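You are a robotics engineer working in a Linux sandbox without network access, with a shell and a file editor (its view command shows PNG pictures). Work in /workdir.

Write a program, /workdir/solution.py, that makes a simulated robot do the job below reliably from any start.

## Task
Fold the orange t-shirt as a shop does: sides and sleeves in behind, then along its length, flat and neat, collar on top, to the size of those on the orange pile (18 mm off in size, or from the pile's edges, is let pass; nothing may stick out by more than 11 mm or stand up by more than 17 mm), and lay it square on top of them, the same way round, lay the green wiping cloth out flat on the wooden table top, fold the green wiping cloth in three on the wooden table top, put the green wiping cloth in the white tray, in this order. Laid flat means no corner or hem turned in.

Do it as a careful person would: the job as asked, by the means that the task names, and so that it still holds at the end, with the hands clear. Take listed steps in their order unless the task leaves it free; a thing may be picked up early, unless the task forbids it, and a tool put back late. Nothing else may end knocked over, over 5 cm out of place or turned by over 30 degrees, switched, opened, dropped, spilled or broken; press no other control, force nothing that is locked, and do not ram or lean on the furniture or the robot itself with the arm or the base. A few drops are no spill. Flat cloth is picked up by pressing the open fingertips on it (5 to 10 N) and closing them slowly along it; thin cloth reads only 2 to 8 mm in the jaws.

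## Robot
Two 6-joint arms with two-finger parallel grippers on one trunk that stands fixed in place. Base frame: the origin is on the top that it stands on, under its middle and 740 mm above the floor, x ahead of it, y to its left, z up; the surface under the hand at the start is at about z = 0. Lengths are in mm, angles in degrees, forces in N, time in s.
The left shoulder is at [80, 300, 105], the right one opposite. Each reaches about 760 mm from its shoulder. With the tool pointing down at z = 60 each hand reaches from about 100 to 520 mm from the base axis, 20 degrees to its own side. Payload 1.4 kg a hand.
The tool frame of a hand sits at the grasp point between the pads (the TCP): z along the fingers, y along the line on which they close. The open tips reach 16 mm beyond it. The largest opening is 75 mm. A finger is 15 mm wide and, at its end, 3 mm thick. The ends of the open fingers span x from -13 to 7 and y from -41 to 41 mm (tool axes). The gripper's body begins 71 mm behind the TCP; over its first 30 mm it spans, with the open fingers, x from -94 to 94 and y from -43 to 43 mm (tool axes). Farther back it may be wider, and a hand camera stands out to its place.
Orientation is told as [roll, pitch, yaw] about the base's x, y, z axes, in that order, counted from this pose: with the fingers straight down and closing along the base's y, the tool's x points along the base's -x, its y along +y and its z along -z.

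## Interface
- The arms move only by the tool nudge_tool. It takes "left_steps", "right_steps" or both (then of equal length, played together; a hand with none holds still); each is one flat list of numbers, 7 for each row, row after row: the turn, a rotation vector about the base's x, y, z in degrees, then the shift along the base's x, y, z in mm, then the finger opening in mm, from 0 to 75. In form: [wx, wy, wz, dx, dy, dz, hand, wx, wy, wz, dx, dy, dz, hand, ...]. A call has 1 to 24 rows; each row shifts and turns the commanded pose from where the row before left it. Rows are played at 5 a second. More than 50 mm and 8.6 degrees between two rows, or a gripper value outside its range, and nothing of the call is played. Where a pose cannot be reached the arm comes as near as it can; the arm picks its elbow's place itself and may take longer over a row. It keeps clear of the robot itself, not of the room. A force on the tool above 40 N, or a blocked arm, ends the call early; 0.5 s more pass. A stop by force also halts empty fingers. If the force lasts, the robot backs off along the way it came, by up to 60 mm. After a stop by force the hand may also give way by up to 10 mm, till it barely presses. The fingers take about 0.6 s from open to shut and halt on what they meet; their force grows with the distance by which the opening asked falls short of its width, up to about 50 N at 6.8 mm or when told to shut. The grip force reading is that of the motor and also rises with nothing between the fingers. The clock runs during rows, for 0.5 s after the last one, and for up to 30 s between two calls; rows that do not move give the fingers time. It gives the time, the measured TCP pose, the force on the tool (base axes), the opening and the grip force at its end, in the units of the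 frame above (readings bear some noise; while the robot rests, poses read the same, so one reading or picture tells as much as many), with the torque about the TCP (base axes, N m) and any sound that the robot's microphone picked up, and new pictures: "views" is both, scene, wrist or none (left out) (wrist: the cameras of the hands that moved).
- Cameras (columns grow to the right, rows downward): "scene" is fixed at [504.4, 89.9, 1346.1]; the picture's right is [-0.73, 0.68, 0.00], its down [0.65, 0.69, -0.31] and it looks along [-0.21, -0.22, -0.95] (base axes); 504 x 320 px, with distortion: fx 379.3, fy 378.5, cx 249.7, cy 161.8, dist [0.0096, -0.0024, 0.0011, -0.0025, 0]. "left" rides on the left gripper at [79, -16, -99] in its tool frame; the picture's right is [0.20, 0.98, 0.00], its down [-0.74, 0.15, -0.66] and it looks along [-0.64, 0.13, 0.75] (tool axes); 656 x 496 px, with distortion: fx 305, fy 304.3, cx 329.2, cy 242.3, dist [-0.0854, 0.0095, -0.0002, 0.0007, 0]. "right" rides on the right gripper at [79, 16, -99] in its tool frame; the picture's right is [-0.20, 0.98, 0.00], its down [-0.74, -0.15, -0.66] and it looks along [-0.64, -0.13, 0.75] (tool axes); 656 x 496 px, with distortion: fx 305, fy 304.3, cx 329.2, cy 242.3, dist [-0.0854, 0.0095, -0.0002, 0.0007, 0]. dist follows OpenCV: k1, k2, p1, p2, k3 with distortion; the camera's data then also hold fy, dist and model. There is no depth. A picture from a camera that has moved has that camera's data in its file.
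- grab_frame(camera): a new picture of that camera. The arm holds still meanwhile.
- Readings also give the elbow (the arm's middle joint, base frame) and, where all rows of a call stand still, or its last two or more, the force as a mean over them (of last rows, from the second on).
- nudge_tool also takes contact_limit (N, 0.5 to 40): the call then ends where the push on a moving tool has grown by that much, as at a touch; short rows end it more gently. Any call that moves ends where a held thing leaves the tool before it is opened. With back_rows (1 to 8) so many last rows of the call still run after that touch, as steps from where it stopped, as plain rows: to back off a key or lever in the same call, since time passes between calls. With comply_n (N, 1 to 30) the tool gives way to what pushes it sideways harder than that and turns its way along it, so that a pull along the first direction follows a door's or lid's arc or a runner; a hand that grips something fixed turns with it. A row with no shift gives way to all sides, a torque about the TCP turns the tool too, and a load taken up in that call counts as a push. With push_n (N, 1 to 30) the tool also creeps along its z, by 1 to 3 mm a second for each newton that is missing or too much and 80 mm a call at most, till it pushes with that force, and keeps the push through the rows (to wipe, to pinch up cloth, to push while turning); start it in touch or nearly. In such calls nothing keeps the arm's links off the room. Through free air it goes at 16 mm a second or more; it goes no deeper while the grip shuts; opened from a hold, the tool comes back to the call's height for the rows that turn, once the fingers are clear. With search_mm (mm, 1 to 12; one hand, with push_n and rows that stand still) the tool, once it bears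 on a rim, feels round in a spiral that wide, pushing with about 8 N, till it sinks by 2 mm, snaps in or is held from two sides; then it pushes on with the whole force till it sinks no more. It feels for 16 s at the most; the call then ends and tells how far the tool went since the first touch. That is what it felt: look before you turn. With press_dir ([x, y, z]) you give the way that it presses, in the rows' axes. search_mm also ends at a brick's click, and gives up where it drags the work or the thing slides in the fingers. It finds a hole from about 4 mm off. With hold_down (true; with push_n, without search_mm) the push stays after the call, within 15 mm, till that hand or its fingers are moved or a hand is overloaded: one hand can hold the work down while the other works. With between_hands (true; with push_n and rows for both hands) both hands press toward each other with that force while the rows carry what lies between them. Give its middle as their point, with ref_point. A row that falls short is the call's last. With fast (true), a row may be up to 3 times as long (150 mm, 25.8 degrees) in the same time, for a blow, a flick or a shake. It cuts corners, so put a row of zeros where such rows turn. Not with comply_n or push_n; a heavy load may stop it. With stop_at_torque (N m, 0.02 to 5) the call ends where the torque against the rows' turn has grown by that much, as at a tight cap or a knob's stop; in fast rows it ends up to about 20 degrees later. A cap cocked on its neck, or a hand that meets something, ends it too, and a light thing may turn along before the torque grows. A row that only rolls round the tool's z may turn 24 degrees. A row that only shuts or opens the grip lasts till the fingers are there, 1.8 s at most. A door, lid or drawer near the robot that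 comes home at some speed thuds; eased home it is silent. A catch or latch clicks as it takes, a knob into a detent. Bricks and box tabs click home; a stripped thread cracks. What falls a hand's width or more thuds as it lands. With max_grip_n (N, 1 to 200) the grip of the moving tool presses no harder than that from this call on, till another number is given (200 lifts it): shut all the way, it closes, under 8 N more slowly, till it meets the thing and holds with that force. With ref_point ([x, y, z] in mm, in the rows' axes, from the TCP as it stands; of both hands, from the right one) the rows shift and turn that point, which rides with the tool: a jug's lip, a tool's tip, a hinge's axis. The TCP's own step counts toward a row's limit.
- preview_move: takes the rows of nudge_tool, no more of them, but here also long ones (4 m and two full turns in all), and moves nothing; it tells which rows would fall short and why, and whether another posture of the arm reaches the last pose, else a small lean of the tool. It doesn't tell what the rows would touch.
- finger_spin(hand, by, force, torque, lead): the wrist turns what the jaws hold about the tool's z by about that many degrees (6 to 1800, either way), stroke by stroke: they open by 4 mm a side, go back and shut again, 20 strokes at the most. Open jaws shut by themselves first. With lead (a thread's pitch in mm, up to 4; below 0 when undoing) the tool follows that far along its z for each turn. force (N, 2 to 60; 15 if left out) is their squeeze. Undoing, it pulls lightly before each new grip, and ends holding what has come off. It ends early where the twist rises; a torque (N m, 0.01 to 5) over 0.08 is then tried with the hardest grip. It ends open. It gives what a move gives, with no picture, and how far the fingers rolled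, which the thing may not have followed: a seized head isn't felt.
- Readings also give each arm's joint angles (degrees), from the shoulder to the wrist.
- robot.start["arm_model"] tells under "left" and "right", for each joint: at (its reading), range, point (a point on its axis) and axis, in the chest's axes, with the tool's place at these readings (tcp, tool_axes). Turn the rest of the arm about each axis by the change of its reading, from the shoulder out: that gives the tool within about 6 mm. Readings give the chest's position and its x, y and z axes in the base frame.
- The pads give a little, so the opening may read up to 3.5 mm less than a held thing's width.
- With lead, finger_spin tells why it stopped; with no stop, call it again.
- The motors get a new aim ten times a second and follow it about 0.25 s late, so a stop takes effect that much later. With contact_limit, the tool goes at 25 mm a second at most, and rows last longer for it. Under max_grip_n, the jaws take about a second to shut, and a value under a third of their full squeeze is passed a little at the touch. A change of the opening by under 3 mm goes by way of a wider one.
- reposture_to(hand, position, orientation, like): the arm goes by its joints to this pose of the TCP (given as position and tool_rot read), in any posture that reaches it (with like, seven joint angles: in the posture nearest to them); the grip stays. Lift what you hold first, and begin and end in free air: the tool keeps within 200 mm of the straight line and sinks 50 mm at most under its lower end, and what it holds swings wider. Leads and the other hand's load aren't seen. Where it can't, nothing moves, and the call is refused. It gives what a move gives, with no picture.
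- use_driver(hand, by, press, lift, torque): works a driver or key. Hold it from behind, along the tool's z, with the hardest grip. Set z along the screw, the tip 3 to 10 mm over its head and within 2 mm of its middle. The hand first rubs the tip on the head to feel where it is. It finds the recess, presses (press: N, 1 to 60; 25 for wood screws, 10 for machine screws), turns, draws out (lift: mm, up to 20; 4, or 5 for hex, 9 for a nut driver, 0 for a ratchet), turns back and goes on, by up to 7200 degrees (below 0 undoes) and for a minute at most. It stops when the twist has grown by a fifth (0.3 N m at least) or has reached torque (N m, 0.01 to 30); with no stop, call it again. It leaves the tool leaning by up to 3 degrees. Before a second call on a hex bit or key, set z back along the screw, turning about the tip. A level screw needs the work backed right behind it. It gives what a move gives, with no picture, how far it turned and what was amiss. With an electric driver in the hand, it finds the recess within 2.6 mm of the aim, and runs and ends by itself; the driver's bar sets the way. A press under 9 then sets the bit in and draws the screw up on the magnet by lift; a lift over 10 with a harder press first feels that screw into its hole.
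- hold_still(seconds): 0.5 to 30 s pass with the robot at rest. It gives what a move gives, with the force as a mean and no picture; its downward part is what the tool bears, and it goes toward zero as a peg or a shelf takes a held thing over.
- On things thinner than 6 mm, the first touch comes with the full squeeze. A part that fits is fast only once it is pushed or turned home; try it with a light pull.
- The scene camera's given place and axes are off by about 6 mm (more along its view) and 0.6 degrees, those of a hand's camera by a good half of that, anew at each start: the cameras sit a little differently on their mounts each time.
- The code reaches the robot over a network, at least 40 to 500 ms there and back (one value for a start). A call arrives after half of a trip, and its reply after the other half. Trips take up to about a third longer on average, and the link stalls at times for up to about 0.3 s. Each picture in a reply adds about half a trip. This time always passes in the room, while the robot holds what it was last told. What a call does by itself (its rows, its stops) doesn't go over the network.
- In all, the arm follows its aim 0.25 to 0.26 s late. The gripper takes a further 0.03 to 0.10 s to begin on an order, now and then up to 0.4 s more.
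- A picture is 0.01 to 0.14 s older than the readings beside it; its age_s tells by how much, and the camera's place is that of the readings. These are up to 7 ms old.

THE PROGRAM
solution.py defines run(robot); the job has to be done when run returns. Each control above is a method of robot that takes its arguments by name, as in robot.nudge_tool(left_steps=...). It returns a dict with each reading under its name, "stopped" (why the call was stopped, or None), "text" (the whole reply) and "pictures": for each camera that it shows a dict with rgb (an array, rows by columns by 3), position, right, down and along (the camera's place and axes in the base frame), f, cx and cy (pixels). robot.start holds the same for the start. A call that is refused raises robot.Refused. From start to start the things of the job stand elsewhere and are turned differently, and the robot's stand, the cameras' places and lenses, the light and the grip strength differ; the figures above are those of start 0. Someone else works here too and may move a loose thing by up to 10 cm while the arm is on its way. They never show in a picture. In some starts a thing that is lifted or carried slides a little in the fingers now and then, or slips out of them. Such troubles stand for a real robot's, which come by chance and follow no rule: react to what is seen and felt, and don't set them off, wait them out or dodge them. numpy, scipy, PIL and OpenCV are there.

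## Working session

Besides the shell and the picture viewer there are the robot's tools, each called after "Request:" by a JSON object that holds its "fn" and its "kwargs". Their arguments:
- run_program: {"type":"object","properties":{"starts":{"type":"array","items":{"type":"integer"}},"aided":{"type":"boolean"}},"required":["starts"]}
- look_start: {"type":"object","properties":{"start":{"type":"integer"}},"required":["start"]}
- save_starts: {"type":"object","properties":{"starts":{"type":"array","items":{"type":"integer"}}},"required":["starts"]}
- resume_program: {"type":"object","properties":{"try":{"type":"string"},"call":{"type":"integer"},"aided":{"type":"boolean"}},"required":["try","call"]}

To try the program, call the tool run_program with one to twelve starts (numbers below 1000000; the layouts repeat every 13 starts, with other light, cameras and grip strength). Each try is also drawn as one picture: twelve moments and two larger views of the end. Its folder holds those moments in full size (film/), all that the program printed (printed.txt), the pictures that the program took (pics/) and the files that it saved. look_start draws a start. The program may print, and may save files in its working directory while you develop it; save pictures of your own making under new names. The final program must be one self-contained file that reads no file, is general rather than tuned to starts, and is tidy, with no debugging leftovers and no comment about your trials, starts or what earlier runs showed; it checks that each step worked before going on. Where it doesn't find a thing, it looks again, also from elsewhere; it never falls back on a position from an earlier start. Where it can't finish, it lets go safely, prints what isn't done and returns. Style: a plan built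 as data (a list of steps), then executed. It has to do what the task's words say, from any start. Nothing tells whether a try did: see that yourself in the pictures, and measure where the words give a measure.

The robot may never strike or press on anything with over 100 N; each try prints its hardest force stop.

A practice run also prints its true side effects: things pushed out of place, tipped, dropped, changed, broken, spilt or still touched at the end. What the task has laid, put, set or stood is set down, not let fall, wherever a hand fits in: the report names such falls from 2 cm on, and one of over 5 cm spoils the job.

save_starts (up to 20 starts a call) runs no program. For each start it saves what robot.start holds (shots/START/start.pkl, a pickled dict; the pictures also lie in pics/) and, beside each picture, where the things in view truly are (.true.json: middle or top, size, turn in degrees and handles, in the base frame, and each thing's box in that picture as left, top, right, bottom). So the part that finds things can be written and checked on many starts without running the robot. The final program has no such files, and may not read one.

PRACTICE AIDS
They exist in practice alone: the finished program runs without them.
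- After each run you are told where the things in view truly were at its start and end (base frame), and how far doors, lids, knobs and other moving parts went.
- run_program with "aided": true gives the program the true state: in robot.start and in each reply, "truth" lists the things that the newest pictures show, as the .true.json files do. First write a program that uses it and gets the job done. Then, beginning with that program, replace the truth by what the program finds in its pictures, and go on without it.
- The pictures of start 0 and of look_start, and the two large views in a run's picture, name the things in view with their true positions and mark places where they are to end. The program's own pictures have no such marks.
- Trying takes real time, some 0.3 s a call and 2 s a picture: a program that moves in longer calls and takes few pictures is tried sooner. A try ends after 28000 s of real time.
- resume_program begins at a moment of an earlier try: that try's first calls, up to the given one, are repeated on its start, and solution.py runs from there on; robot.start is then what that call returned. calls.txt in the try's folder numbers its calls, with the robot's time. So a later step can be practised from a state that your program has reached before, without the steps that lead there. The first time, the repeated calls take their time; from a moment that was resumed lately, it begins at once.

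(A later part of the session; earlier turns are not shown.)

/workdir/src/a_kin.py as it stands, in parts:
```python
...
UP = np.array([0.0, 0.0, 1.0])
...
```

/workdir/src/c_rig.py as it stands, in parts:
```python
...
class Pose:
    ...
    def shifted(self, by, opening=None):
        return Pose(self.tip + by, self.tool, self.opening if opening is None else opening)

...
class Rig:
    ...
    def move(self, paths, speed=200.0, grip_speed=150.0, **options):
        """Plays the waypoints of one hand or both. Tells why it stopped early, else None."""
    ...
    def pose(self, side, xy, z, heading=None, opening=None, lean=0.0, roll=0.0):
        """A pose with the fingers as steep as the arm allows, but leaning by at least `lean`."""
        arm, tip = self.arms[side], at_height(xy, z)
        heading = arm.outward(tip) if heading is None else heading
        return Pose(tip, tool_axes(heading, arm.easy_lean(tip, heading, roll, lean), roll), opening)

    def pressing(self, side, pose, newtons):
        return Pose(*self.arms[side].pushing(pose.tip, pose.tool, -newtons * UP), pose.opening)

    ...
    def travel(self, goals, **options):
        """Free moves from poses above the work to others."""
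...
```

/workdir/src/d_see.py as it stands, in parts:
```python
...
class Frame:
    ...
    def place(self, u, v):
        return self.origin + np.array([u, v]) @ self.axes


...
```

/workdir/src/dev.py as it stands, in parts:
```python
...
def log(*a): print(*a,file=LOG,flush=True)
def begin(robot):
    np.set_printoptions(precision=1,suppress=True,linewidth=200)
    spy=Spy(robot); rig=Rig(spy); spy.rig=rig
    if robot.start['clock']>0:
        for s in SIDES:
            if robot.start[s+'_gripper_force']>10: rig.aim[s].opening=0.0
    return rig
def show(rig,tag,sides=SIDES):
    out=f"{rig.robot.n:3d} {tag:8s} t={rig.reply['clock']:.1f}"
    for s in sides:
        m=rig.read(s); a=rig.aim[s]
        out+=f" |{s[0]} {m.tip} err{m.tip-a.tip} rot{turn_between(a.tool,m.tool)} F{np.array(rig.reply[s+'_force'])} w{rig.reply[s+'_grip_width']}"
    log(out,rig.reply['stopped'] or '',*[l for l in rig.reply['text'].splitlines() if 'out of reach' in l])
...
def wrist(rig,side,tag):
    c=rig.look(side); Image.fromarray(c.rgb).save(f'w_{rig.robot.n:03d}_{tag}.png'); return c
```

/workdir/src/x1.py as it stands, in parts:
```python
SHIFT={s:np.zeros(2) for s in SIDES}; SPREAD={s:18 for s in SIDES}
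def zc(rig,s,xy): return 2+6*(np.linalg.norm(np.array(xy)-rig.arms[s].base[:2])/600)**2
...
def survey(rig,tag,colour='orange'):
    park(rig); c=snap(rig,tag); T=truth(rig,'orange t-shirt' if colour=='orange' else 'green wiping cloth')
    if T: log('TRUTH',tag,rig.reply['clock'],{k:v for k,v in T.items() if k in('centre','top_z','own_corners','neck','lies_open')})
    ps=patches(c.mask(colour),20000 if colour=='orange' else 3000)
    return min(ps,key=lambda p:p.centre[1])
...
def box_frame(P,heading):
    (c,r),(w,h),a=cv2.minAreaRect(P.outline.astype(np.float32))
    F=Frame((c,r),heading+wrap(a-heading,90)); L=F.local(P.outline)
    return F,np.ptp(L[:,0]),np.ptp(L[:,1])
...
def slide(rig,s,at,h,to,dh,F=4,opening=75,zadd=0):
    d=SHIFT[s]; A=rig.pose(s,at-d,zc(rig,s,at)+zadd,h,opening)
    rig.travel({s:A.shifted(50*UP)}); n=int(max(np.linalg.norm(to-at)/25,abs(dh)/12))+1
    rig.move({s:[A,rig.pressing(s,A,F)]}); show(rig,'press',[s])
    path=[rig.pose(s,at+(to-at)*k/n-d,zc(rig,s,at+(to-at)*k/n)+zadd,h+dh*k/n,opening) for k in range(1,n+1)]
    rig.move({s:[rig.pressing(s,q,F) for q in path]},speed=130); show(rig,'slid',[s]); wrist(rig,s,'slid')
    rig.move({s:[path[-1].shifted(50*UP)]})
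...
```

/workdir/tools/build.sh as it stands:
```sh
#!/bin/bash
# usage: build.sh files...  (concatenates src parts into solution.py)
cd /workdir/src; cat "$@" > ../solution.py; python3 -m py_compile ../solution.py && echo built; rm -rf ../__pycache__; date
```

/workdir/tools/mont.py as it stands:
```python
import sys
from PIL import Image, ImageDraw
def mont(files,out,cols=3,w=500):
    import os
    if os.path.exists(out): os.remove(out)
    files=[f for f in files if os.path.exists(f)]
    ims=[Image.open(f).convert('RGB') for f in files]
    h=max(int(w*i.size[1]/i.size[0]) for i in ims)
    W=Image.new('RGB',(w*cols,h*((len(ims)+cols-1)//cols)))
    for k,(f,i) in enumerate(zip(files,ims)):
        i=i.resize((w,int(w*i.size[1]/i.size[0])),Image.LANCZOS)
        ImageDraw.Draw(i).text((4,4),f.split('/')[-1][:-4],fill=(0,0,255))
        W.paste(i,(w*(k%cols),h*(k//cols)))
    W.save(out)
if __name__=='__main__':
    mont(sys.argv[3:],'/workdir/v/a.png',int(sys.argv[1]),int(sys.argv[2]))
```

Request:
{"fn": "run_program", "kwargs": {"starts": [1,2,4,5,6,7,10,11], "aided": true}}

```text
start 1: the program ran to its end; ended at 79 s after 64 calls; force stops 0; side effects: none; picture: runs/009_start1/film.png
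truly, at the start (base frame, mm): orange t-shirt middle [441.0, -249.0, 2.0], its own corners (two of the hem, then the upper outer ends) [[701.0, -67.0, 2.0], [701.0, -431.0, 3.0], [314.0, -524.0, 3.0], [314.0, 26.0, 3.0]], the middle of its top edge [217.0, -249.0, 2.0], 100% lying open; green wiping cloth middle [142.0, -624.0, 16.0], its own corners [[146.0, -738.0, 1.0], [97.0, -679.0, 1.0], [15.0, -573.0, 1.0], [222.0, -669.0, 1.0]], 29% lying open; wooden table top top [340.0, -159.0, 0.0], turned 90.0 degrees; wiper tray top [258.0, 216.0, 4.0], turned -89.0 degrees; white tray middle [258.0, 216.0, 13.0], turned -89.0 degrees; folded orange t-shirt middle [523.0, 164.0, 31.0], turned 100.0 degrees; folded orange t-shirt middle [520.0, 165.0, 10.0], turned 97.0 degrees
truly, at the end (base frame, mm): orange t-shirt middle [448.0, -305.0, 17.0], its own corners (two of the hem, then the upper outer ends) [[587.0, -183.0, 6.0], [610.0, -374.0, 7.0], [422.0, -312.0, 7.0], [413.0, -288.0, 12.0]], the middle of its top edge [464.0, -288.0, 6.0], 30% lying open; green wiping cloth middle [142.0, -624.0, 16.0], its own corners [[146.0, -738.0, 1.0], [97.0, -679.0, 1.0], [15.0, -573.0, 1.0], [222.0, -669.0, 1.0]], 29% lying open; wooden table top top [340.0, -159.0, 0.0], turned 90.0 degrees; wiper tray top [258.0, 216.0, 4.0], turned -89.0 degrees; white tray middle [258.0, 216.0, 13.0], turned -89.0 degrees; folded orange t-shirt middle [523.0, 164.0, 31.0], turned 100.0 degrees; folded orange t-shirt middle [520.0, 165.0, 10.0], turned 97.0 degrees

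start 2: the program ran to its end; ended at 109 s after 84 calls; force stops 0; side effects: none; picture: runs/009_start2/film.png
truly, at the start (base frame, mm): orange t-shirt middle [441.0, -249.0, 2.0], its own corners (two of the hem, then the upper outer ends) [[701.0, -67.0, 2.0], [701.0, -431.0, 3.0], [314.0, -524.0, 3.0], [314.0, 26.0, 3.0]], the middle of its top edge [217.0, -249.0, 2.0], 100% lying open; green wiping cloth middle [171.0, -631.0, 16.0], its own corners [[224.0, -726.0, 1.0], [159.0, -712.0, 1.0], [66.0, -648.0, 1.0], [236.0, -661.0, 3.0]], 27% lying open; wooden table top top [340.0, -159.0, 0.0], turned 90.0 degrees; wiper tray top [258.0, 222.0, 4.0], turned 109.0 degrees; white tray middle [258.0, 222.0, 13.0], turned 109.0 degrees; folded orange t-shirt middle [573.0, 213.0, 31.0], turned 93.0 degrees; folded orange t-shirt middle [573.0, 219.0, 10.0], turned 91.0 degrees
truly, at the end (base frame, mm): orange t-shirt middle [474.0, -200.0, 7.0], its own corners (two of the hem, then the upper outer ends) [[700.0, -57.0, 6.0], [724.0, -233.0, 7.0], [327.0, -216.0, 20.0], [371.0, -291.0, 8.0]], the middle of its top edge [257.0, -230.0, 2.0], 55% lying open; green wiping cloth middle [171.0, -631.0, 16.0], its own corners [[224.0, -726.0, 1.0], [159.0, -712.0, 1.0], [66.0, -648.0, 1.0], [236.0, -661.0, 3.0]], 27% lying open; wooden table top top [340.0, -159.0, 0.0], turned 90.0 degrees; wiper tray top [258.0, 222.0, 4.0], turned 109.0 degrees; white tray middle [258.0, 222.0, 13.0], turned 109.0 degrees; folded orange t-shirt middle [573.0, 213.0, 31.0], turned 93.0 degrees; folded orange t-shirt middle [573.0, 219.0, 10.0], turned 91.0 degrees

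start 4: the program ran to its end; ended at 82 s after 64 calls; force stops 0; side effects: none; picture: runs/009_start4/film.png
truly, at the start (base frame, mm): orange t-shirt middle [441.0, -249.0, 2.0], its own corners (two of the hem, then the upper outer ends) [[701.0, -67.0, 2.0], [701.0, -431.0, 3.0], [314.0, -524.0, 3.0], [314.0, 26.0, 3.0]], the middle of its top edge [217.0, -249.0, 2.0], 100% lying open; green wiping cloth middle [200.0, -637.0, 19.0], its own corners [[201.0, -751.0, 8.0], [160.0, -697.0, 1.0], [101.0, -624.0, 1.0], [304.0, -678.0, 1.0]], 27% lying open; wooden table top top [340.0, -159.0, 0.0], turned 90.0 degrees; wiper tray top [267.0, 240.0, 4.0], turned -77.0 degrees; white tray middle [267.0, 240.0, 13.0], turned -77.0 degrees; folded orange t-shirt middle [566.0, 133.0, 31.0], turned 94.0 degrees; folded orange t-shirt middle [566.0, 139.0, 10.0], turned 91.0 degrees
truly, at the end (base frame, mm): orange t-shirt middle [472.0, -265.0, 13.0], its own corners (two of the hem, then the upper outer ends) [[597.0, -180.0, 6.0], [587.0, -364.0, 5.0], [472.0, -277.0, 6.0], [404.0, -172.0, 9.0]], the middle of its top edge [586.0, -247.0, 6.0], 32% lying open; green wiping cloth middle [200.0, -637.0, 19.0], its own corners [[201.0, -751.0, 8.0], [160.0, -697.0, 1.0], [101.0, -624.0, 1.0], [304.0, -678.0, 1.0]], 27% lying open; wooden table top top [340.0, -159.0, 0.0], turned 90.0 degrees; wiper tray top [267.0, 240.0, 4.0], turned -77.0 degrees; white tray middle [267.0, 240.0, 13.0], turned -77.0 degrees; folded orange t-shirt middle [566.0, 133.0, 31.0], turned 94.0 degrees; folded orange t-shirt middle [566.0, 139.0, 10.0], turned 91.0 degrees

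start 5: the program ran to its end; ended at 83 s after 64 calls; force stops 1, the hardest at 40 N; side effects: none; picture: runs/009_start5/film.png
truly, at the start (base frame, mm): orange t-shirt middle [441.0, -249.0, 2.0], its own corners (two of the hem, then the upper outer ends) [[701.0, -67.0, 2.0], [701.0, -431.0, 3.0], [314.0, -524.0, 3.0], [314.0, 26.0, 3.0]], the middle of its top edge [217.0, -249.0, 2.0], 100% lying open; green wiping cloth middle [137.0, -631.0, 19.0], its own corners [[176.0, -738.0, 6.0], [123.0, -707.0, 1.0], [35.0, -634.0, 1.0], [247.0, -623.0, 1.0]], 27% lying open; wooden table top top [340.0, -159.0, 0.0], turned 90.0 degrees; wiper tray top [290.0, 226.0, 4.0], turned 90.0 degrees; white tray middle [290.0, 226.0, 13.0], turned 90.0 degrees; folded orange t-shirt middle [556.0, 151.0, 31.0], turned 104.0 degrees; folded orange t-shirt middle [554.0, 153.0, 10.0], turned 101.0 degrees
truly, at the end (base frame, mm): orange t-shirt middle [471.0, -246.0, 14.0], its own corners (two of the hem, then the upper outer ends) [[603.0, -148.0, 7.0], [606.0, -347.0, 7.0], [434.0, -287.0, 17.0], [427.0, -187.0, 29.0]], the middle of its top edge [578.0, -252.0, 6.0], 33% lying open; green wiping cloth middle [137.0, -631.0, 19.0], its own corners [[176.0, -738.0, 6.0], [123.0, -707.0, 1.0], [35.0, -634.0, 1.0], [247.0, -623.0, 1.0]], 27% lying open; wooden table top top [340.0, -159.0, 0.0], turned 90.0 degrees; wiper tray top [290.0, 226.0, 4.0], turned 90.0 degrees; white tray middle [290.0, 226.0, 13.0], turned 90.0 degrees; folded orange t-shirt middle [556.0, 151.0, 31.0], turned 104.0 degrees; folded orange t-shirt middle [554.0, 153.0, 10.0], turned 101.0 degrees

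start 6: the program ran to its end; ended at 90 s after 64 calls; force stops 0; side effects: none; picture: runs/009_start6/film.png
truly, at the start (base frame, mm): orange t-shirt middle [441.0, -249.0, 2.0], its own corners (two of the hem, then the upper outer ends) [[701.0, -67.0, 2.0], [701.0, -431.0, 3.0], [314.0, -524.0, 3.0], [314.0, 26.0, 3.0]], the middle of its top edge [217.0, -249.0, 2.0], 100% lying open; green wiping cloth middle [216.0, -639.0, 17.0], its own corners [[221.0, -756.0, 8.0], [186.0, -708.0, 1.0], [104.0, -635.0, 1.0], [313.0, -668.0, 2.0]], 30% lying open; wooden table top top [340.0, -159.0, 0.0], turned 90.0 degrees; wiper tray top [251.0, 267.0, 4.0], turned -92.0 degrees; white tray middle [251.0, 267.0, 13.0], turned -92.0 degrees; folded orange t-shirt middle [524.0, 190.0, 31.0], turned 86.0 degrees; folded orange t-shirt middle [526.0, 201.0, 10.0], turned 84.0 degrees
truly, at the end (base frame, mm): orange t-shirt middle [471.0, -309.0, 17.0], its own corners (two of the hem, then the upper outer ends) [[607.0, -176.0, 6.0], [646.0, -355.0, 7.0], [446.0, -309.0, 13.0], [471.0, -315.0, 33.0]], the middle of its top edge [488.0, -270.0, 13.0], 31% lying open; green wiping cloth middle [216.0, -639.0, 17.0], its own corners [[221.0, -756.0, 8.0], [186.0, -708.0, 1.0], [104.0, -635.0, 1.0], [313.0, -668.0, 2.0]], 30% lying open; wooden table top top [340.0, -159.0, 0.0], turned 90.0 degrees; wiper tray top [251.0, 267.0, 4.0], turned -92.0 degrees; white tray middle [251.0, 267.0, 13.0], turned -92.0 degrees; folded orange t-shirt middle [524.0, 190.0, 31.0], turned 86.0 degrees; folded orange t-shirt middle [526.0, 201.0, 10.0], turned 84.0 degrees

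start 7: the program ran to its end; ended at 75 s after 64 calls; force stops 0; side effects: none; picture: runs/009_start7/film.png
truly, at the start (base frame, mm): orange t-shirt middle [441.0, -249.0, 2.0], its own corners (two of the hem, then the upper outer ends) [[701.0, -67.0, 2.0], [701.0, -431.0, 3.0], [314.0, -524.0, 3.0], [314.0, 26.0, 3.0]], the middle of its top edge [217.0, -249.0, 2.0], 100% lying open; green wiping cloth middle [178.0, -642.0, 19.0], its own corners [[216.0, -750.0, 1.0], [147.0, -708.0, 1.0], [57.0, -626.0, 1.0], [262.0, -684.0, 1.0]], 28% lying open; wooden table top top [340.0, -159.0, 0.0], turned 90.0 degrees; wiper tray top [290.0, 226.0, 4.0], turned 90.0 degrees; white tray middle [290.0, 226.0, 13.0], turned 90.0 degrees; folded orange t-shirt middle [574.0, 187.0, 31.0], turned 94.0 degrees; folded orange t-shirt middle [573.0, 193.0, 10.0], turned 91.0 degrees
truly, at the end (base frame, mm): orange t-shirt middle [559.0, -267.0, 15.0], its own corners (two of the hem, then the upper outer ends) [[643.0, -176.0, 5.0], [637.0, -350.0, 7.0], [613.0, -364.0, 12.0], [572.0, -255.0, 5.0]], the middle of its top edge [692.0, -265.0, 2.0], 30% lying open; green wiping cloth middle [178.0, -642.0, 19.0], its own corners [[216.0, -750.0, 1.0], [147.0, -708.0, 1.0], [57.0, -626.0, 1.0], [262.0, -684.0, 1.0]], 28% lying open; wooden table top top [340.0, -159.0, 0.0], turned 90.0 degrees; wiper tray top [290.0, 226.0, 4.0], turned 90.0 degrees; white tray middle [290.0, 226.0, 13.0], turned 90.0 degrees; folded orange t-shirt middle [574.0, 190.0, 31.0], turned 92.0 degrees

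start 10: the program ran to its end; ended at 123 s after 84 calls; force stops 0; side effects: none; picture: runs/009_start10/film.png
truly, at the start (base frame, mm): orange t-shirt middle [441.0, -249.0, 2.0], its own corners (two of the hem, then the upper outer ends) [[701.0, -67.0, 2.0], [701.0, -431.0, 3.0], [314.0, -524.0, 3.0], [314.0, 26.0, 3.0]], the middle of its top edge [217.0, -249.0, 2.0], 100% lying open; green wiping cloth middle [175.0, -628.0, 16.0], its own corners [[197.0, -733.0, 1.0], [140.0, -693.0, 1.0], [45.0, -611.0, 1.0], [254.0, -658.0, 1.0]], 30% lying open; wooden table top top [340.0, -159.0, 0.0], turned 90.0 degrees; wiper tray top [290.0, 226.0, 4.0], turned 90.0 degrees; white tray middle [290.0, 226.0, 13.0], turned 90.0 degrees; folded orange t-shirt middle [552.0, 226.0, 31.0], turned 97.0 degrees; folded orange t-shirt middle [550.0, 230.0, 10.0], turned 94.0 degrees
truly, at the end (base frame, mm): orange t-shirt middle [500.0, -250.0, 12.0], its own corners (two of the hem, then the upper outer ends) [[625.0, -151.0, 7.0], [623.0, -343.0, 8.0], [526.0, -266.0, 5.0], [464.0, -217.0, 5.0]], the middle of its top edge [607.0, -239.0, 6.0], 33% lying open; green wiping cloth middle [175.0, -628.0, 16.0], its own corners [[197.0, -733.0, 1.0], [140.0, -693.0, 1.0], [45.0, -611.0, 1.0], [254.0, -658.0, 1.0]], 30% lying open; wooden table top top [340.0, -159.0, 0.0], turned 90.0 degrees; wiper tray top [290.0, 226.0, 4.0], turned 90.0 degrees; white tray middle [290.0, 226.0, 13.0], turned 90.0 degrees; folded orange t-shirt middle [552.0, 226.0, 31.0], turned 97.0 degrees

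start 11: the program ran to its end; ended at 90 s after 64 calls; force stops 0; side effects: none; picture: runs/009_start11/film.png
truly, at the start (base frame, mm): orange t-shirt middle [441.0, -249.0, 2.0], its own corners (two of the hem, then the upper outer ends) [[701.0, -67.0, 2.0], [701.0, -431.0, 3.0], [314.0, -524.0, 3.0], [314.0, 26.0, 3.0]], the middle of its top edge [217.0, -249.0, 2.0], 100% lying open; green wiping cloth middle [232.0, -627.0, 16.0], its own corners [[232.0, -738.0, 1.0], [195.0, -689.0, 1.0], [113.0, -564.0, 1.0], [323.0, -657.0, 4.0]], 30% lying open; wooden table top top [340.0, -159.0, 0.0], turned 90.0 degrees; wiper tray top [290.0, 226.0, 4.0], turned 90.0 degrees; white tray middle [290.0, 226.0, 13.0], turned 90.0 degrees; folded orange t-shirt middle [548.0, 145.0, 31.0], turned 94.0 degrees; folded orange t-shirt middle [547.0, 151.0, 10.0], turned 92.0 degrees
truly, at the end (base frame, mm): orange t-shirt middle [441.0, -250.0, 16.0], its own corners (two of the hem, then the upper outer ends) [[578.0, -172.0, 6.0], [567.0, -339.0, 9.0], [394.0, -309.0, 9.0], [387.0, -194.0, 32.0]], the middle of its top edge [544.0, -248.0, 6.0], 29% lying open; green wiping cloth middle [232.0, -627.0, 16.0], its own corners [[232.0, -738.0, 1.0], [195.0, -689.0, 1.0], [113.0, -564.0, 1.0], [323.0, -657.0, 4.0]], 30% lying open; wooden table top top [340.0, -159.0, 0.0], turned 90.0 degrees; wiper tray top [290.0, 226.0, 4.0], turned 90.0 degrees; white tray middle [290.0, 226.0, 13.0], turned 90.0 degrees; folded orange t-shirt middle [548.0, 145.0, 31.0], turned 94.0 degrees; folded orange t-shirt middle [547.0, 151.0, 10.0], turned 92.0 degrees
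```

```bash
cd /workdir && cat > tools/sum.sh <<'E'
#!/bin/bash
# usage: sum.sh RUN starts...
r=$1; shift
for s in "$@"; do echo -n "== $s: "; grep -E "^TRUTH" runs/${r}_start$s/log.txt | sed -E "s/.*TRUTH (\S+) .*top_z': ([0-9.]+).*/\1 \2/" | tr '\n' ' '; echo; grep -E "^(pack|MARK|tight)" runs/${r}_start$s/log.txt | cut -c1-110 | head -5;  grep -E "out of reach|stopped" runs/${r}_start$s/log.txt | sed -E 's/^( *[0-9]+ +\S+).* w[0-9.]+ +/\1 /' | cut -c1-170 | head -4; done
E
chmod +x tools/sum.sh; tools/sum.sh 009 1 2 4 5 6 7 10 11; python3 - <<'E'
import glob,subprocess
from PIL import Image, ImageDraw
box=[int(v/1.5) for v in (450-(-40),760-740,450-(-460),760-160)]
w=190;h=int(w*(box[3]-box[1])/(box[2]-box[0]))
S=(1,2,4,5,6,7,10,11); tags=('fold','slid','lifted','half')
W=Image.new('RGB',(w*len(S),h*len(tags)))
for i,s in enumerate(S):
    for j,t in enumerate(tags):
        f=sorted(glob.glob(f'runs/009_start{s}/top_*{t}.png'))[-1]
        im=Image.open(f).crop(box).resize((w,h),Image.LANCZOS); ImageDraw.Draw(im).text((3,3),f'{s} {t}',fill=(0,0,255)); W.paste(im,(w*i,h*j))
W.save('v/a.png')
E
```

```text
== 1: start 7.0 fold 45.0 fold 41.0 slid 41.0 half 58.0 
MARK 38
tight right [ 206.9 -343.1  190. ] -32.06169891357422 -0.4484729916238308 [-59.6 -33.4 115.8  88.4  48.1 -33.6
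pack [ 467.8 -303.8] 8.447526931762695 287.10836914697313 227.60262427802482
 31 above stopped in row 9 (left hand): the arm was blocked (arm near the other arm); the commanded pose is now the measured one left hand out of reach, approached as far
 34 press left hand out of reach, approached as far as the arm can: row 2 (row 2: the arm would meet the other arm; short by 26.0 mm and 2.0 degrees) right hand out of re
 35 slid stopped in row 1 (left hand): the arm was blocked (arm near the other arm); the commanded pose is now the measured one left hand out of reach, approached as far 
 39 above left hand out of reach, approached as far as the arm can: row 8 (row 8: joint 4 at its end (1 is at the shoulder); short by 45.0 mm and 12.0 degrees)
== 2: start 7.0 fold 28.0 fold 34.0 creased 34.0 slid 34.0 half 34.0 
MARK 58
pack [ 477.4 -192.8] 12.865397453308105 498.4365608694204 215.84916262122454
 51 above stopped in row 9 (left hand): the arm was blocked (arm near the other arm); the commanded pose is now the measured one left hand out of reach, approached as far
 54 press right hand out of reach, approached as far as the arm can: row 4 (row 4: the arm would meet the other arm; short by 17.0 mm and 2.0 degrees)
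== 4: start 7.0 fold 32.0 fold 45.0 slid 45.0 half 41.0 
MARK 38
tight right [ 211.  -367.7  190. ] -19.210089445114136 -3.124697370514525 [-66.1 -29.5 115.   91.1  42.2 -61.1
pack [ 483. -246.] 0.0 242.0 256.0
 31 above left hand out of reach, approached as far as the arm can: row 9 (row 9: the arm would meet the other arm; short by 21.0 mm and 2.0 degrees) right hand out of re
 34 press stopped in row 1 (left hand): the arm was blocked (arm near the other arm); the commanded pose is now the measured one left hand out of reach, approached as far
 35 slid right hand out of reach, approached as far as the arm can: row 1 (row 1: the arm would meet the other arm; short by 11.0 mm and 1.0 degrees)
 46 go right hand out of reach, approached as far as the arm can: row 12 (row 12: joint 4 at its end (1 is at the shoulder); short by 13.0 mm and 6.0 degrees)
== 5: start 7.0 fold 30.0 fold 33.0 slid 32.0 half 45.0 
MARK 38
tight right [ 213.7 -354.   190. ] -31.5 -4.877252426363341 [-63.9 -25.5 114.3  92.9  42.3 -48.2]
pack [ 500. -243.] 0.0 248.0 250.0
 31 above left hand out of reach, approached as far as the arm can: row 8 (row 8: the arm would meet the other arm; short by 16.0 mm and 2.0 degrees) right hand out of re
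 34 press stopped in row 1 (left hand): the arm was blocked (forearm on the other arm); the commanded pose is now the measured one left hand out of reach, approached as f
 35 slid stopped in row 4 (left hand): the force on the tool passed its limit at 40 N (the readings are from after the stop) (forearm on the other arm); the commanded pos
 46 go right hand out of reach, approached as far as the arm can: row 12 (row 12: joint 4 at its end (1 is at the shoulder); short by 14.0 mm and 6.0 degrees)
== 6: start 7.0 fold 27.0 fold 32.0 slid 34.0 half 64.0 
MARK 38
tight right [ 218.3 -352.9  190. ] -30.512239575386047 -3.7346659480496243 [-62.4 -25.3 114.4  91.7  41.8 -47.
pack [ 508.4 -285.5] 17.007946014404297 299.92945172837767 221.11078317962506
 31 above left hand out of reach, approached as far as the arm can: row 8 (row 8: the arm would meet the other arm; short by 18.0 mm and 2.0 degrees) right hand out of re
 34 press right hand out of reach, approached as far as the arm can: row 2 (row 2: the arm would meet the other arm; short by 18.0 mm and 1.0 degrees)
 35 slid right hand out of reach, approached as far as the arm can: row 2 (row 2: the arm would meet the other arm; short by 13.0 mm and 1.0 degrees)
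 46 go right hand out of reach, approached as far as the arm can: row 12 (row 12: joint 4 at its end (1 is at the shoulder); short by 14.0 mm and 6.0 degrees)
== 7: start 7.0 fold 37.0 fold 32.0 slid 32.0 half 39.0 
MARK 38
tight right [ 204.8 -340.5  190. ] -0.5070343017578125 -18.231267899744637 [-55.6 -14.8 107.7 106.2  46.4 -77.
tight right [ 214.6 -340.6  167.4] -0.5070343017578125 -11.2697692922724 [-55.4 -16.2 114.4  99.3  43.5 -78.5]
tight right [ 243.3 -340.8  147.2] -0.5070343017578125 0.15465546406321096 [-53.9 -17.5 121.8  87.8  35.8 -80.
pack [ 573.  -274.3] -1.4688034057617188 267.1942290240417 223.61881214613774
 23 pinned stopped in row 11 (right hand): the held thing left the tool; the commanded pose is now the measured one
 31 above right hand out of reach, approached as far as the arm can: row 7 (row 7: joint 4 at its end (1 is at the shoulder); short by 11.0 mm and 1.0 degrees)
 34 press stopped in row 5 (left hand): the arm was blocked (arm near the other arm); the commanded pose is now the measured one
 35 slid right hand out of reach, approached as far as the arm can: row 4 (row 4: the arm would meet the other arm; short by 17.0 mm and 1.0 degrees)
== 10: start 7.0 fold 22.0 fold 26.0 creased 26.0 slid 26.0 half 37.0 
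MARK 58
tight right [ 193.5 -349.4  190. ] -31.5 -13.930976485051147 [-63.1 -18.3 109.8 101.9  48.6 -50.3]
tight right [ 203.3 -349.4  167.4] -42.0 -6.667724090743533 [-64.2 -18.6 117.1  94.7  45.6 -42.7]
pack [ 529. -242.] 0.0 246.0 260.0
 51 above left hand out of reach, approached as far as the arm can: row 7 (row 7: joint 4 at its end (1 is at the shoulder); short by 11.0 mm and 1.0 degrees)
 54 press left hand out of reach, approached as far as the arm can: row 3 (row 3: the arm would meet the other arm; short by 10.0 mm and 1.0 degrees)
 55 slid right hand out of reach, approached as far as the arm can: row 1 (row 1: the arm would meet the other arm; short by 5.0 mm and 0.0 degrees)
 63 shut right hand out of reach, approached as far as the arm can: row 4 (row 4: the arm would meet the robot's body; short by 3.0 mm and 0.0 degrees)
== 11: start 7.0 fold 31.0 fold 37.0 slid 37.0 half 50.0 
MARK 38
pack [ 455.1 -258.3] 1.005086064338684 252.83828585282504 233.12202159566175
 23 pinned stopped in row 7 (right hand): the held thing left the tool; the commanded pose is now the measured one
 31 above left hand out of reach, approached as far as the arm can: row 8 (row 8: the arm would meet the other arm; short by 35.0 mm and 3.0 degrees) right hand out of re
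 34 press stopped in row 1 (left hand): the arm was blocked (arm near the other arm); the commanded pose is now the measured one left hand out of reach, approached as far
 35 slid left hand out of reach, approached as far as the arm can: row 1 (row 1: the arm would meet the other arm; short by 20.0 mm and 2.0 degrees) right hand out of rea
```

View /workdir/v/a.png

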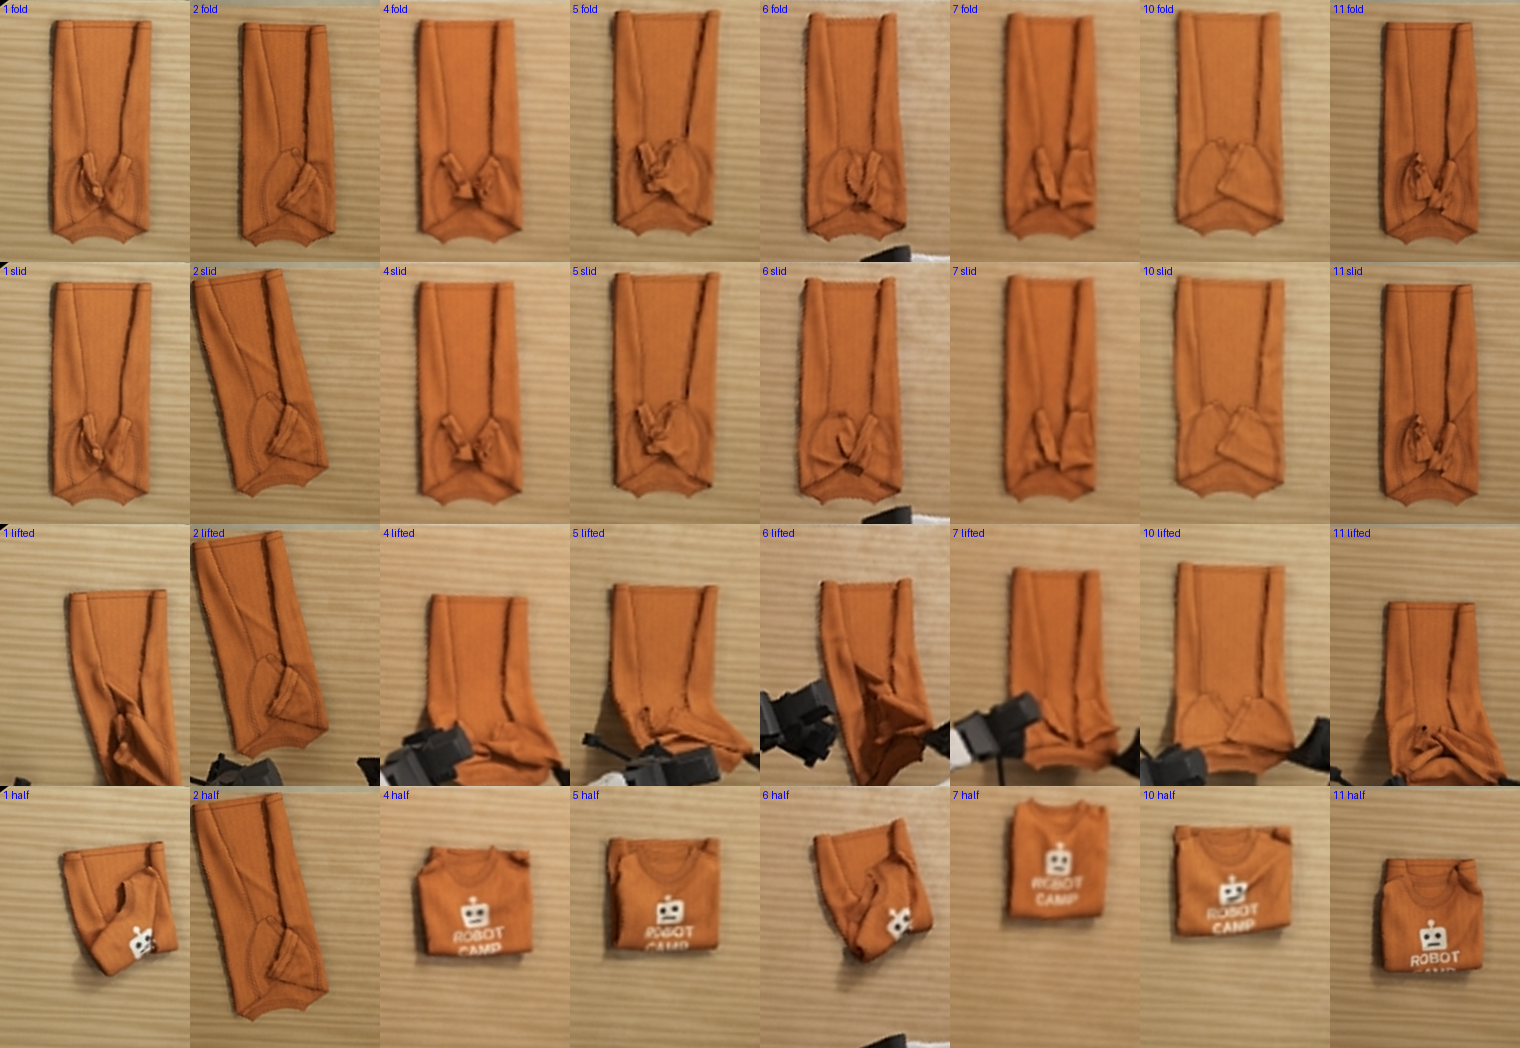

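```bash
cd /workdir && python3 tools/mont.py 5 320 runs/009_start1/w_*L{pinned,wiped,after}.png runs/009_start10/w_*L{pinned,wiped}.png runs/009_start10/w_*{Rafter,creased}.png runs/009_start2/w_*{Rpinned,Rafter,creased}.png runs/009_start10/w_*{lenshut,lifted}.png runs/009_start10/w_*end.png runs/009_start10/w_*{mid,land}.png runs/009_start7/w_*end.png; for s in 4 5 7 10 11; do grep -E "shut|hem" runs/009_start$s/log.txt | tail -2 | sed -E 's/(rot|err)\[[^]]*\]//g; s/ +/ /g' | cut -c1-200; done;  sed -n '/^strip/,/half/p' runs/009_start7/log.txt | grep -v TRUTH | sed -E 's/rot\[[^]]*\]//g; s/ +/ /g' | cut -c1-330
```

```text
 43 shut t=58.3 |l [ 225.2 -183.6 6.2] F[-1. 4. 2.3] w1.9 |r [ 238.8 -354.7 7.7] F[ 0.6 -1.6 2.8] w3.0 
hem 381.93853288042055
 43 shut t=59.4 |l [ 227.4 -152.9 4.9] F[-0.9 4.2 3.3] w3.2 |r [ 238.6 -350.6 2. ] F[ 2. -1.3 12.8] w3.4 
hem 386.0
 43 shut t=55.5 |l [ 235.4 -165.5 6.7] F[-1.9 4.3 6.5] w3.5 |r [ 232.6 -329.2 2.7] F[ 0.2 -0.8 16.5] w4.4 
hem 432.1070663703312
 63 shut t=97.9 |l [ 221.2 -138.5 5. ] F[-0.7 3.7 3.1] w6.2 |r [ 224.6 -342.1 7.5] F[ 0.1 -1. 0.2] w6.7 right hand out of reach, approached as far as the arm can: row 4 (row 4: the arm would meet the 
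hem 434.0
 43 shut t=62.9 |l [ 256.4 -141.3 3.8] F[-1.2 3.9 2.5] w2.2 |r [ 266.3 -334.9 6.6] F[ 0.9 -1.2 1.4] w3.2 
hem 366.0
strip [ 211.4 -256.7] -0.5070343017578125 498.03359620468296 209.5493328216318
 39 above t=51.9 |l [ 224.1 -154.8 31.3] err[-4. 4.6 -8.7] F[-1.9 4.3 -2. ] w29.9 |r [ 233.2 -310.4 34.3] err[ 0.7 3.9 -5.7] F[1.4 0.3 1.3] w30.2 
reg [ 3.1 -7.3 -7.6 4.2 -0.6 -1.9] 0.9426605504587156
reg [ 8.9 -6.3 -7.2 -1.7 -2.9 2.2] 0.9699115044247788
 42 press t=53.9 |l [ 236.5 -156.4 7.1] err[ 0.1 -4.9 17.7] F[0.1 0.6 7.8] w29.7 |r [ 232.5 -337. 3.2] err[2.8 7. 5. ] F[ 0.4 1.6 15.3] w30.5 
 43 shut t=55.5 |l [ 235.4 -165.5 6.7] err[-1. 0. 22.3] F[-1.9 4.3 6.5] w3.5 |r [ 232.6 -329.2 2.7] err[ 2.8 -0.1 5.5] F[ 0.2 -0.8 16.5] w4.4 
tight right [ 204.8 -340.5 190. ] -0.5070343017578125 -18.231267899744637 [-55.6 -14.8 107.7 106.2 46.4 -77.1]
 46 go t=58.3 |l [ 224.4 -163.1 132.2] err[0. 0. 0.] F[ 2.6 -2.5 0.1] w3.6 |r [ 214.5 -335.1 123. ] err[0. 0. 0.] F[-0.2 0.9 -0.2] w4.6 right hand out of reach, approached as far as the arm can: row 8 (row 8: joint 4 at its end (1 is at the shoulder); short by 5.0 mm and 1.0 degrees)
hem 432.1070663703312
tight right [ 214.6 -340.6 167.4] -0.5070343017578125 -11.2697692922724 [-55.4 -16.2 114.4 99.3 43.5 -78.5]
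tight right [ 243.3 -340.8 147.2] -0.5070343017578125 0.15465546406321096 [-53.9 -17.5 121.8 87.8 35.8 -80.1]
 50 go t=60.3 |l [ 223.3 -163.1 143.9] err[0. 0. 0.] F[ 1. -3.7 0.5] w3.6 |r [ 216.2 -335.8 125.2] err[0. 0. 0.] F[0.9 0.7 0.3] w4.6 right hand out of reach, approached as far as the arm can: row 1 (row 1: joint 4 at its end (1 is at the shoulder); short by 13.0 mm and 6.0 degrees)
 54 go t=65.4 |l [ 608.1 -167.7 66.1] err[-8.1 -2.8 44.1] F[-5.7 3.4 6.9] w3.3 |r [ 611.7 -348.8 32.8] err[ 2.8 -4.7 10.8] F[0.8 0. 0.9] w4.5 
 57 free t=67.8 |l [ 607.2 -129.3 66.3] err[0. 0. 0.] F[ 1.1 -0.7 1.7] w21.9 |r [ 592. -367.5 70.9] err[0. 0. 0.] F[ 0.8 -0.2 1.5] w21.4 right hand out of reach, approached as far as the arm can: row 5 (row 5: the arm can't take that pose from this posture; short by 17.0 mm and 0.0 degrees)
```

View /workdir/v/a.png

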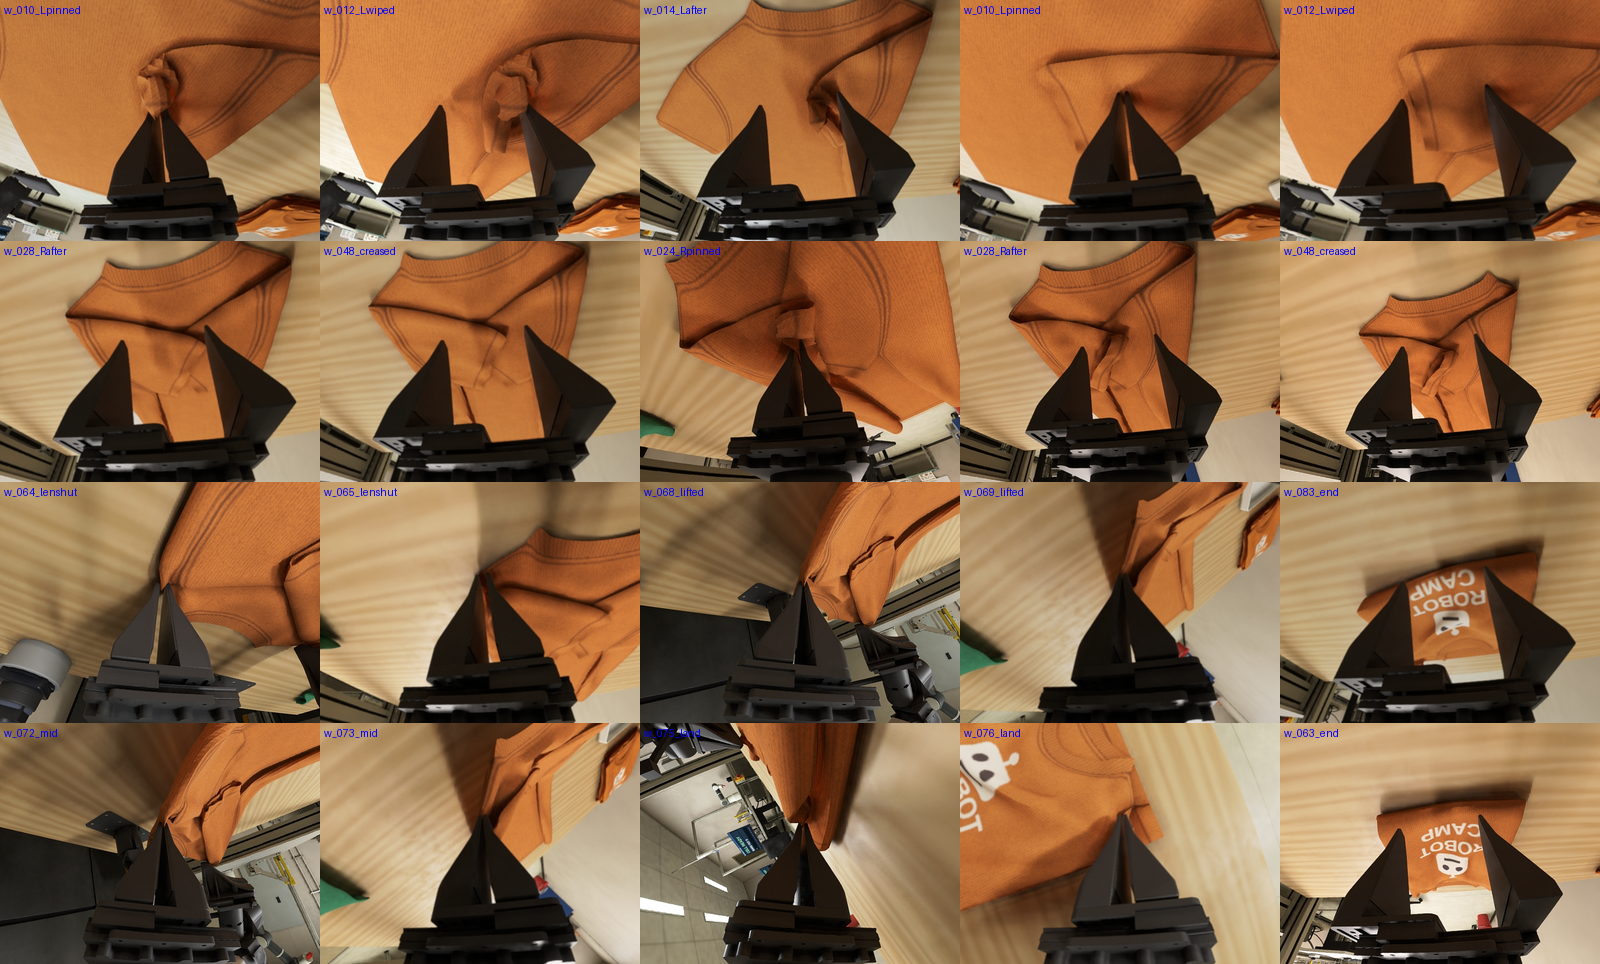

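```bash
cd /workdir && for s in 1 2 4 5 6 7 10 11; do echo "$s $(grep -E '^\[\[[0-9]+,' runs/009_start$s/log.txt | tail -1) $(grep -E ' arc ' runs/009_start$s/log.txt | sed -E 's/.* (w[0-9.]+).*/\1/' | tr '\n' ' ') $(grep -E '^reg' runs/009_start$s/log.txt | head -2 | tr '\n' ' ' | sed -E 's/\] [0-9.]+/]/g; s/ +/ /g')"; done; tail -3 runs/009_start10/calls.txt; cat > src/e7.py <<'E'
def side_view(rig,F,tag):
    rig.travel({'right':rig.pose('right',F.place(-230,0),60,0,75,lean=35)}); wrist(rig,'right',tag)
def run(robot):
    rig=begin(robot); P=survey(rig,'start'); F,L,W=box_frame(P,0); s='right'; SHIFT[s]=np.array([5.,0])
    side_view(rig,F,'before')
    for v in (-85,-30,30,85):
        xy=F.place(-L/2+12,v)-SHIFT[s]; A=rig.pose(s,xy,zc(rig,s,xy)+4,0,30)
        rig.travel({s:A.shifted(55*UP)}); rig.move({s:[A,rig.pressing(s,A,14),rig.pressing(s,A,14).shifted(.1*UP),rig.pressing(s,A,14)]}); show(rig,'pat',[s]); rig.move({s:[A.shifted(55*UP)]})
    side_view(rig,F,'after'); P=survey(rig,'patted')
    F,L,W=box_frame(P,0)
    xy=F.place(-40,90); 
    d=SHIFT[s]; slide(rig,s,xy,0,xy+[-90,100],0,F=4,opening=0,zadd=6); P=survey(rig,'slid')
E
tools/build.sh a_kin.py b_cam.py c_rig.py d_see.py dev.py x1.py e7.py
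```

```text
1 [[106, 108, 106, 106, 106, 105, 101], [108, 108, 108, 110, 110, 111, 111]] w2.9 w4.5  reg [ 3.3 -5.3 -0.2 -0.6 -0.6 1.6] reg [ 1.2 -9. -2.4 -0.2 -0. 1.7] 
2 [[98, 99, 97, 95, 97, 94, 94], [110, 111, 109, 107, 101, 98, 92]] w3.8 w2.6  reg [-18.5 17.9 4.7 0.8 -2.3 -2. ] reg [-14. -1.2 3.5 -0.7 -3.8 -0.9] 
4 [[104, 106, 108, 110, 109, 111, 109], [120, 120, 118, 114, 111, 105, 103]] w3.6 w3.7  reg [ 4.9 12.5 -2.5 -0.2 -0. 0.2] reg [-0.1 28.2 -2.5 2.3 0. 0.4] 
5 [[107, 110, 110, 112, 111, 113, 114], [109, 111, 114, 114, 115, 117, 119]] w2.8 w2.8  reg [18.8 -3.3 -3.4 0.1 0.2 -0.6] reg [13. 12.9 -5.6 2.2 1.2 -0.5] 
6 [[101, 103, 101, 102, 102, 100, 101], [121, 121, 115, 108, 102, 100, 97]] w2.8 w3.2  reg [10.8 2.6 -1.9 -0.1 0.7 -0.5] reg [ 8.6 15.9 -1.6 2.4 0.4 0.3] 
7 [[95, 99, 98, 99, 98, 98, 97], [107, 109, 108, 107, 105, 102, 99]] w3.6 w4.0  reg [ 5. 7.6 -0.4 0.4 -0.9 3.1] reg [ 5.1 -10.7 -0.5 -2.3 -2.1 2.9] 
10 [[125, 122, 120, 120, 120, 121, 121], [114, 112, 112, 110, 108, 107, 105]] w3.6 w2.9  reg [27.1 -3.8 -4.6 -0.1 0.2 -0.5] reg [33.1 10.8 -5.1 1.8 -0.5 -0.3] 
11 [[101, 105, 105, 103, 103, 101, 99], [107, 109, 107, 107, 105, 99, 95]] w3.8 w3.8  reg [ 0.8 -18.1 1.5 -0.6 -0.5 -0.9] reg [-2.5 -6. -0.9 2.2 0.3 -0.9] 
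82 120.6 s nudge_tool
83 120.8 s grab_frame
84 123.1 s nudge_tool
built
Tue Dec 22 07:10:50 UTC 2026
```

Request:
{"fn": "resume_program", "kwargs": {"try": "009_start10", "call": 84, "aided": true}}

```text
start 10: the program ran to its end; ended at 160 s after 27 calls; force stops 0; side effects: none; picture: runs/010_start10/film.png
truly, at the start (base frame, mm): orange t-shirt middle [441.0, -249.0, 2.0], its own corners (two of the hem, then the upper outer ends) [[701.0, -67.0, 2.0], [701.0, -431.0, 3.0], [314.0, -524.0, 3.0], [314.0, 26.0, 3.0]], the middle of its top edge [217.0, -249.0, 2.0], 100% lying open; green wiping cloth middle [175.0, -628.0, 16.0], its own corners [[197.0, -733.0, 1.0], [140.0, -693.0, 1.0], [45.0, -611.0, 1.0], [254.0, -658.0, 1.0]], 30% lying open; wooden table top top [340.0, -159.0, 0.0], turned 90.0 degrees; wiper tray top [290.0, 226.0, 4.0], turned 90.0 degrees; white tray middle [290.0, 226.0, 13.0], turned 90.0 degrees; folded orange t-shirt middle [552.0, 226.0, 31.0], turned 97.0 degrees; folded orange t-shirt middle [550.0, 230.0, 10.0], turned 94.0 degrees
truly, at the end (base frame, mm): orange t-shirt middle [426.0, -145.0, 11.0], its own corners (two of the hem, then the upper outer ends) [[535.0, -31.0, 7.0], [564.0, -220.0, 8.0], [456.0, -160.0, 5.0], [391.0, -118.0, 5.0]], the middle of its top edge [530.0, -113.0, 6.0], 35% lying open; green wiping cloth middle [175.0, -628.0, 16.0], its own corners [[197.0, -733.0, 1.0], [140.0, -693.0, 1.0], [45.0, -611.0, 1.0], [254.0, -658.0, 1.0]], 30% lying open; wooden table top top [340.0, -159.0, 0.0], turned 90.0 degrees; wiper tray top [290.0, 226.0, 4.0], turned 90.0 degrees; white tray middle [290.0, 226.0, 13.0], turned 90.0 degrees; folded orange t-shirt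 middle [552.0, 226.0, 31.0], turned 97.0 degrees; folded orange t-shirt middle [550.0, 230.0, 10.0], turned 94.0 degrees
```

Request:
{"fn": "resume_program", "kwargs": {"try": "009_start5", "call": 64, "aided": true}}

```text
start 5: the program ran to its end; ended at 117 s after 27 calls; force stops 1, the hardest at 40 N; side effects: none; picture: runs/011_start5/film.png
truly, at the start (base frame, mm): orange t-shirt middle [441.0, -249.0, 2.0], its own corners (two of the hem, then the upper outer ends) [[701.0, -67.0, 2.0], [701.0, -431.0, 3.0], [314.0, -524.0, 3.0], [314.0, 26.0, 3.0]], the middle of its top edge [217.0, -249.0, 2.0], 100% lying open; green wiping cloth middle [137.0, -631.0, 19.0], its own corners [[176.0, -738.0, 6.0], [123.0, -707.0, 1.0], [35.0, -634.0, 1.0], [247.0, -623.0, 1.0]], 27% lying open; wooden table top top [340.0, -159.0, 0.0], turned 90.0 degrees; wiper tray top [290.0, 226.0, 4.0], turned 90.0 degrees; white tray middle [290.0, 226.0, 13.0], turned 90.0 degrees; folded orange t-shirt middle [556.0, 151.0, 31.0], turned 104.0 degrees; folded orange t-shirt middle [554.0, 153.0, 10.0], turned 101.0 degrees
truly, at the end (base frame, mm): orange t-shirt middle [399.0, -163.0, 12.0], its own corners (two of the hem, then the upper outer ends) [[524.0, -51.0, 7.0], [550.0, -249.0, 7.0], [366.0, -208.0, 15.0], [348.0, -108.0, 20.0]], the middle of its top edge [502.0, -154.0, 6.0], 33% lying open; green wiping cloth middle [137.0, -631.0, 19.0], its own corners [[176.0, -738.0, 6.0], [123.0, -707.0, 1.0], [35.0, -634.0, 1.0], [247.0, -623.0, 1.0]], 27% lying open; wooden table top top [340.0, -159.0, 0.0], turned 90.0 degrees; wiper tray top [290.0, 226.0, 4.0], turned 90.0 degrees; white tray middle [290.0, 226.0,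 13.0], turned 90.0 degrees; folded orange t-shirt middle [556.0, 151.0, 31.0], turned 104.0 degrees; folded orange t-shirt middle [554.0, 153.0, 10.0], turned 101.0 degrees
```

```bash
cd /workdir; ls -dt runs/* | head -3; ls -l --time-style=full-iso runs/01*/log.txt runs/01*/top_*start*
```

```text
runs/011_start5
runs/010_start10
runs/009_start10
-rw-r--r-- 1 agent agent   1326 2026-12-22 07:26:50.626376758 +0000 runs/010_start10/log.txt
-rw-r--r-- 1 agent agent 347480 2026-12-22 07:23:27.682367056 +0000 runs/010_start10/top_002_start.png
-rw-r--r-- 1 agent agent   1325 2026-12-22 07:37:40.014407803 +0000 runs/011_start5/log.txt
-rw-r--r-- 1 agent agent 355394 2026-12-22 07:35:24.630401331 +0000 runs/011_start5/top_002_start.png
```

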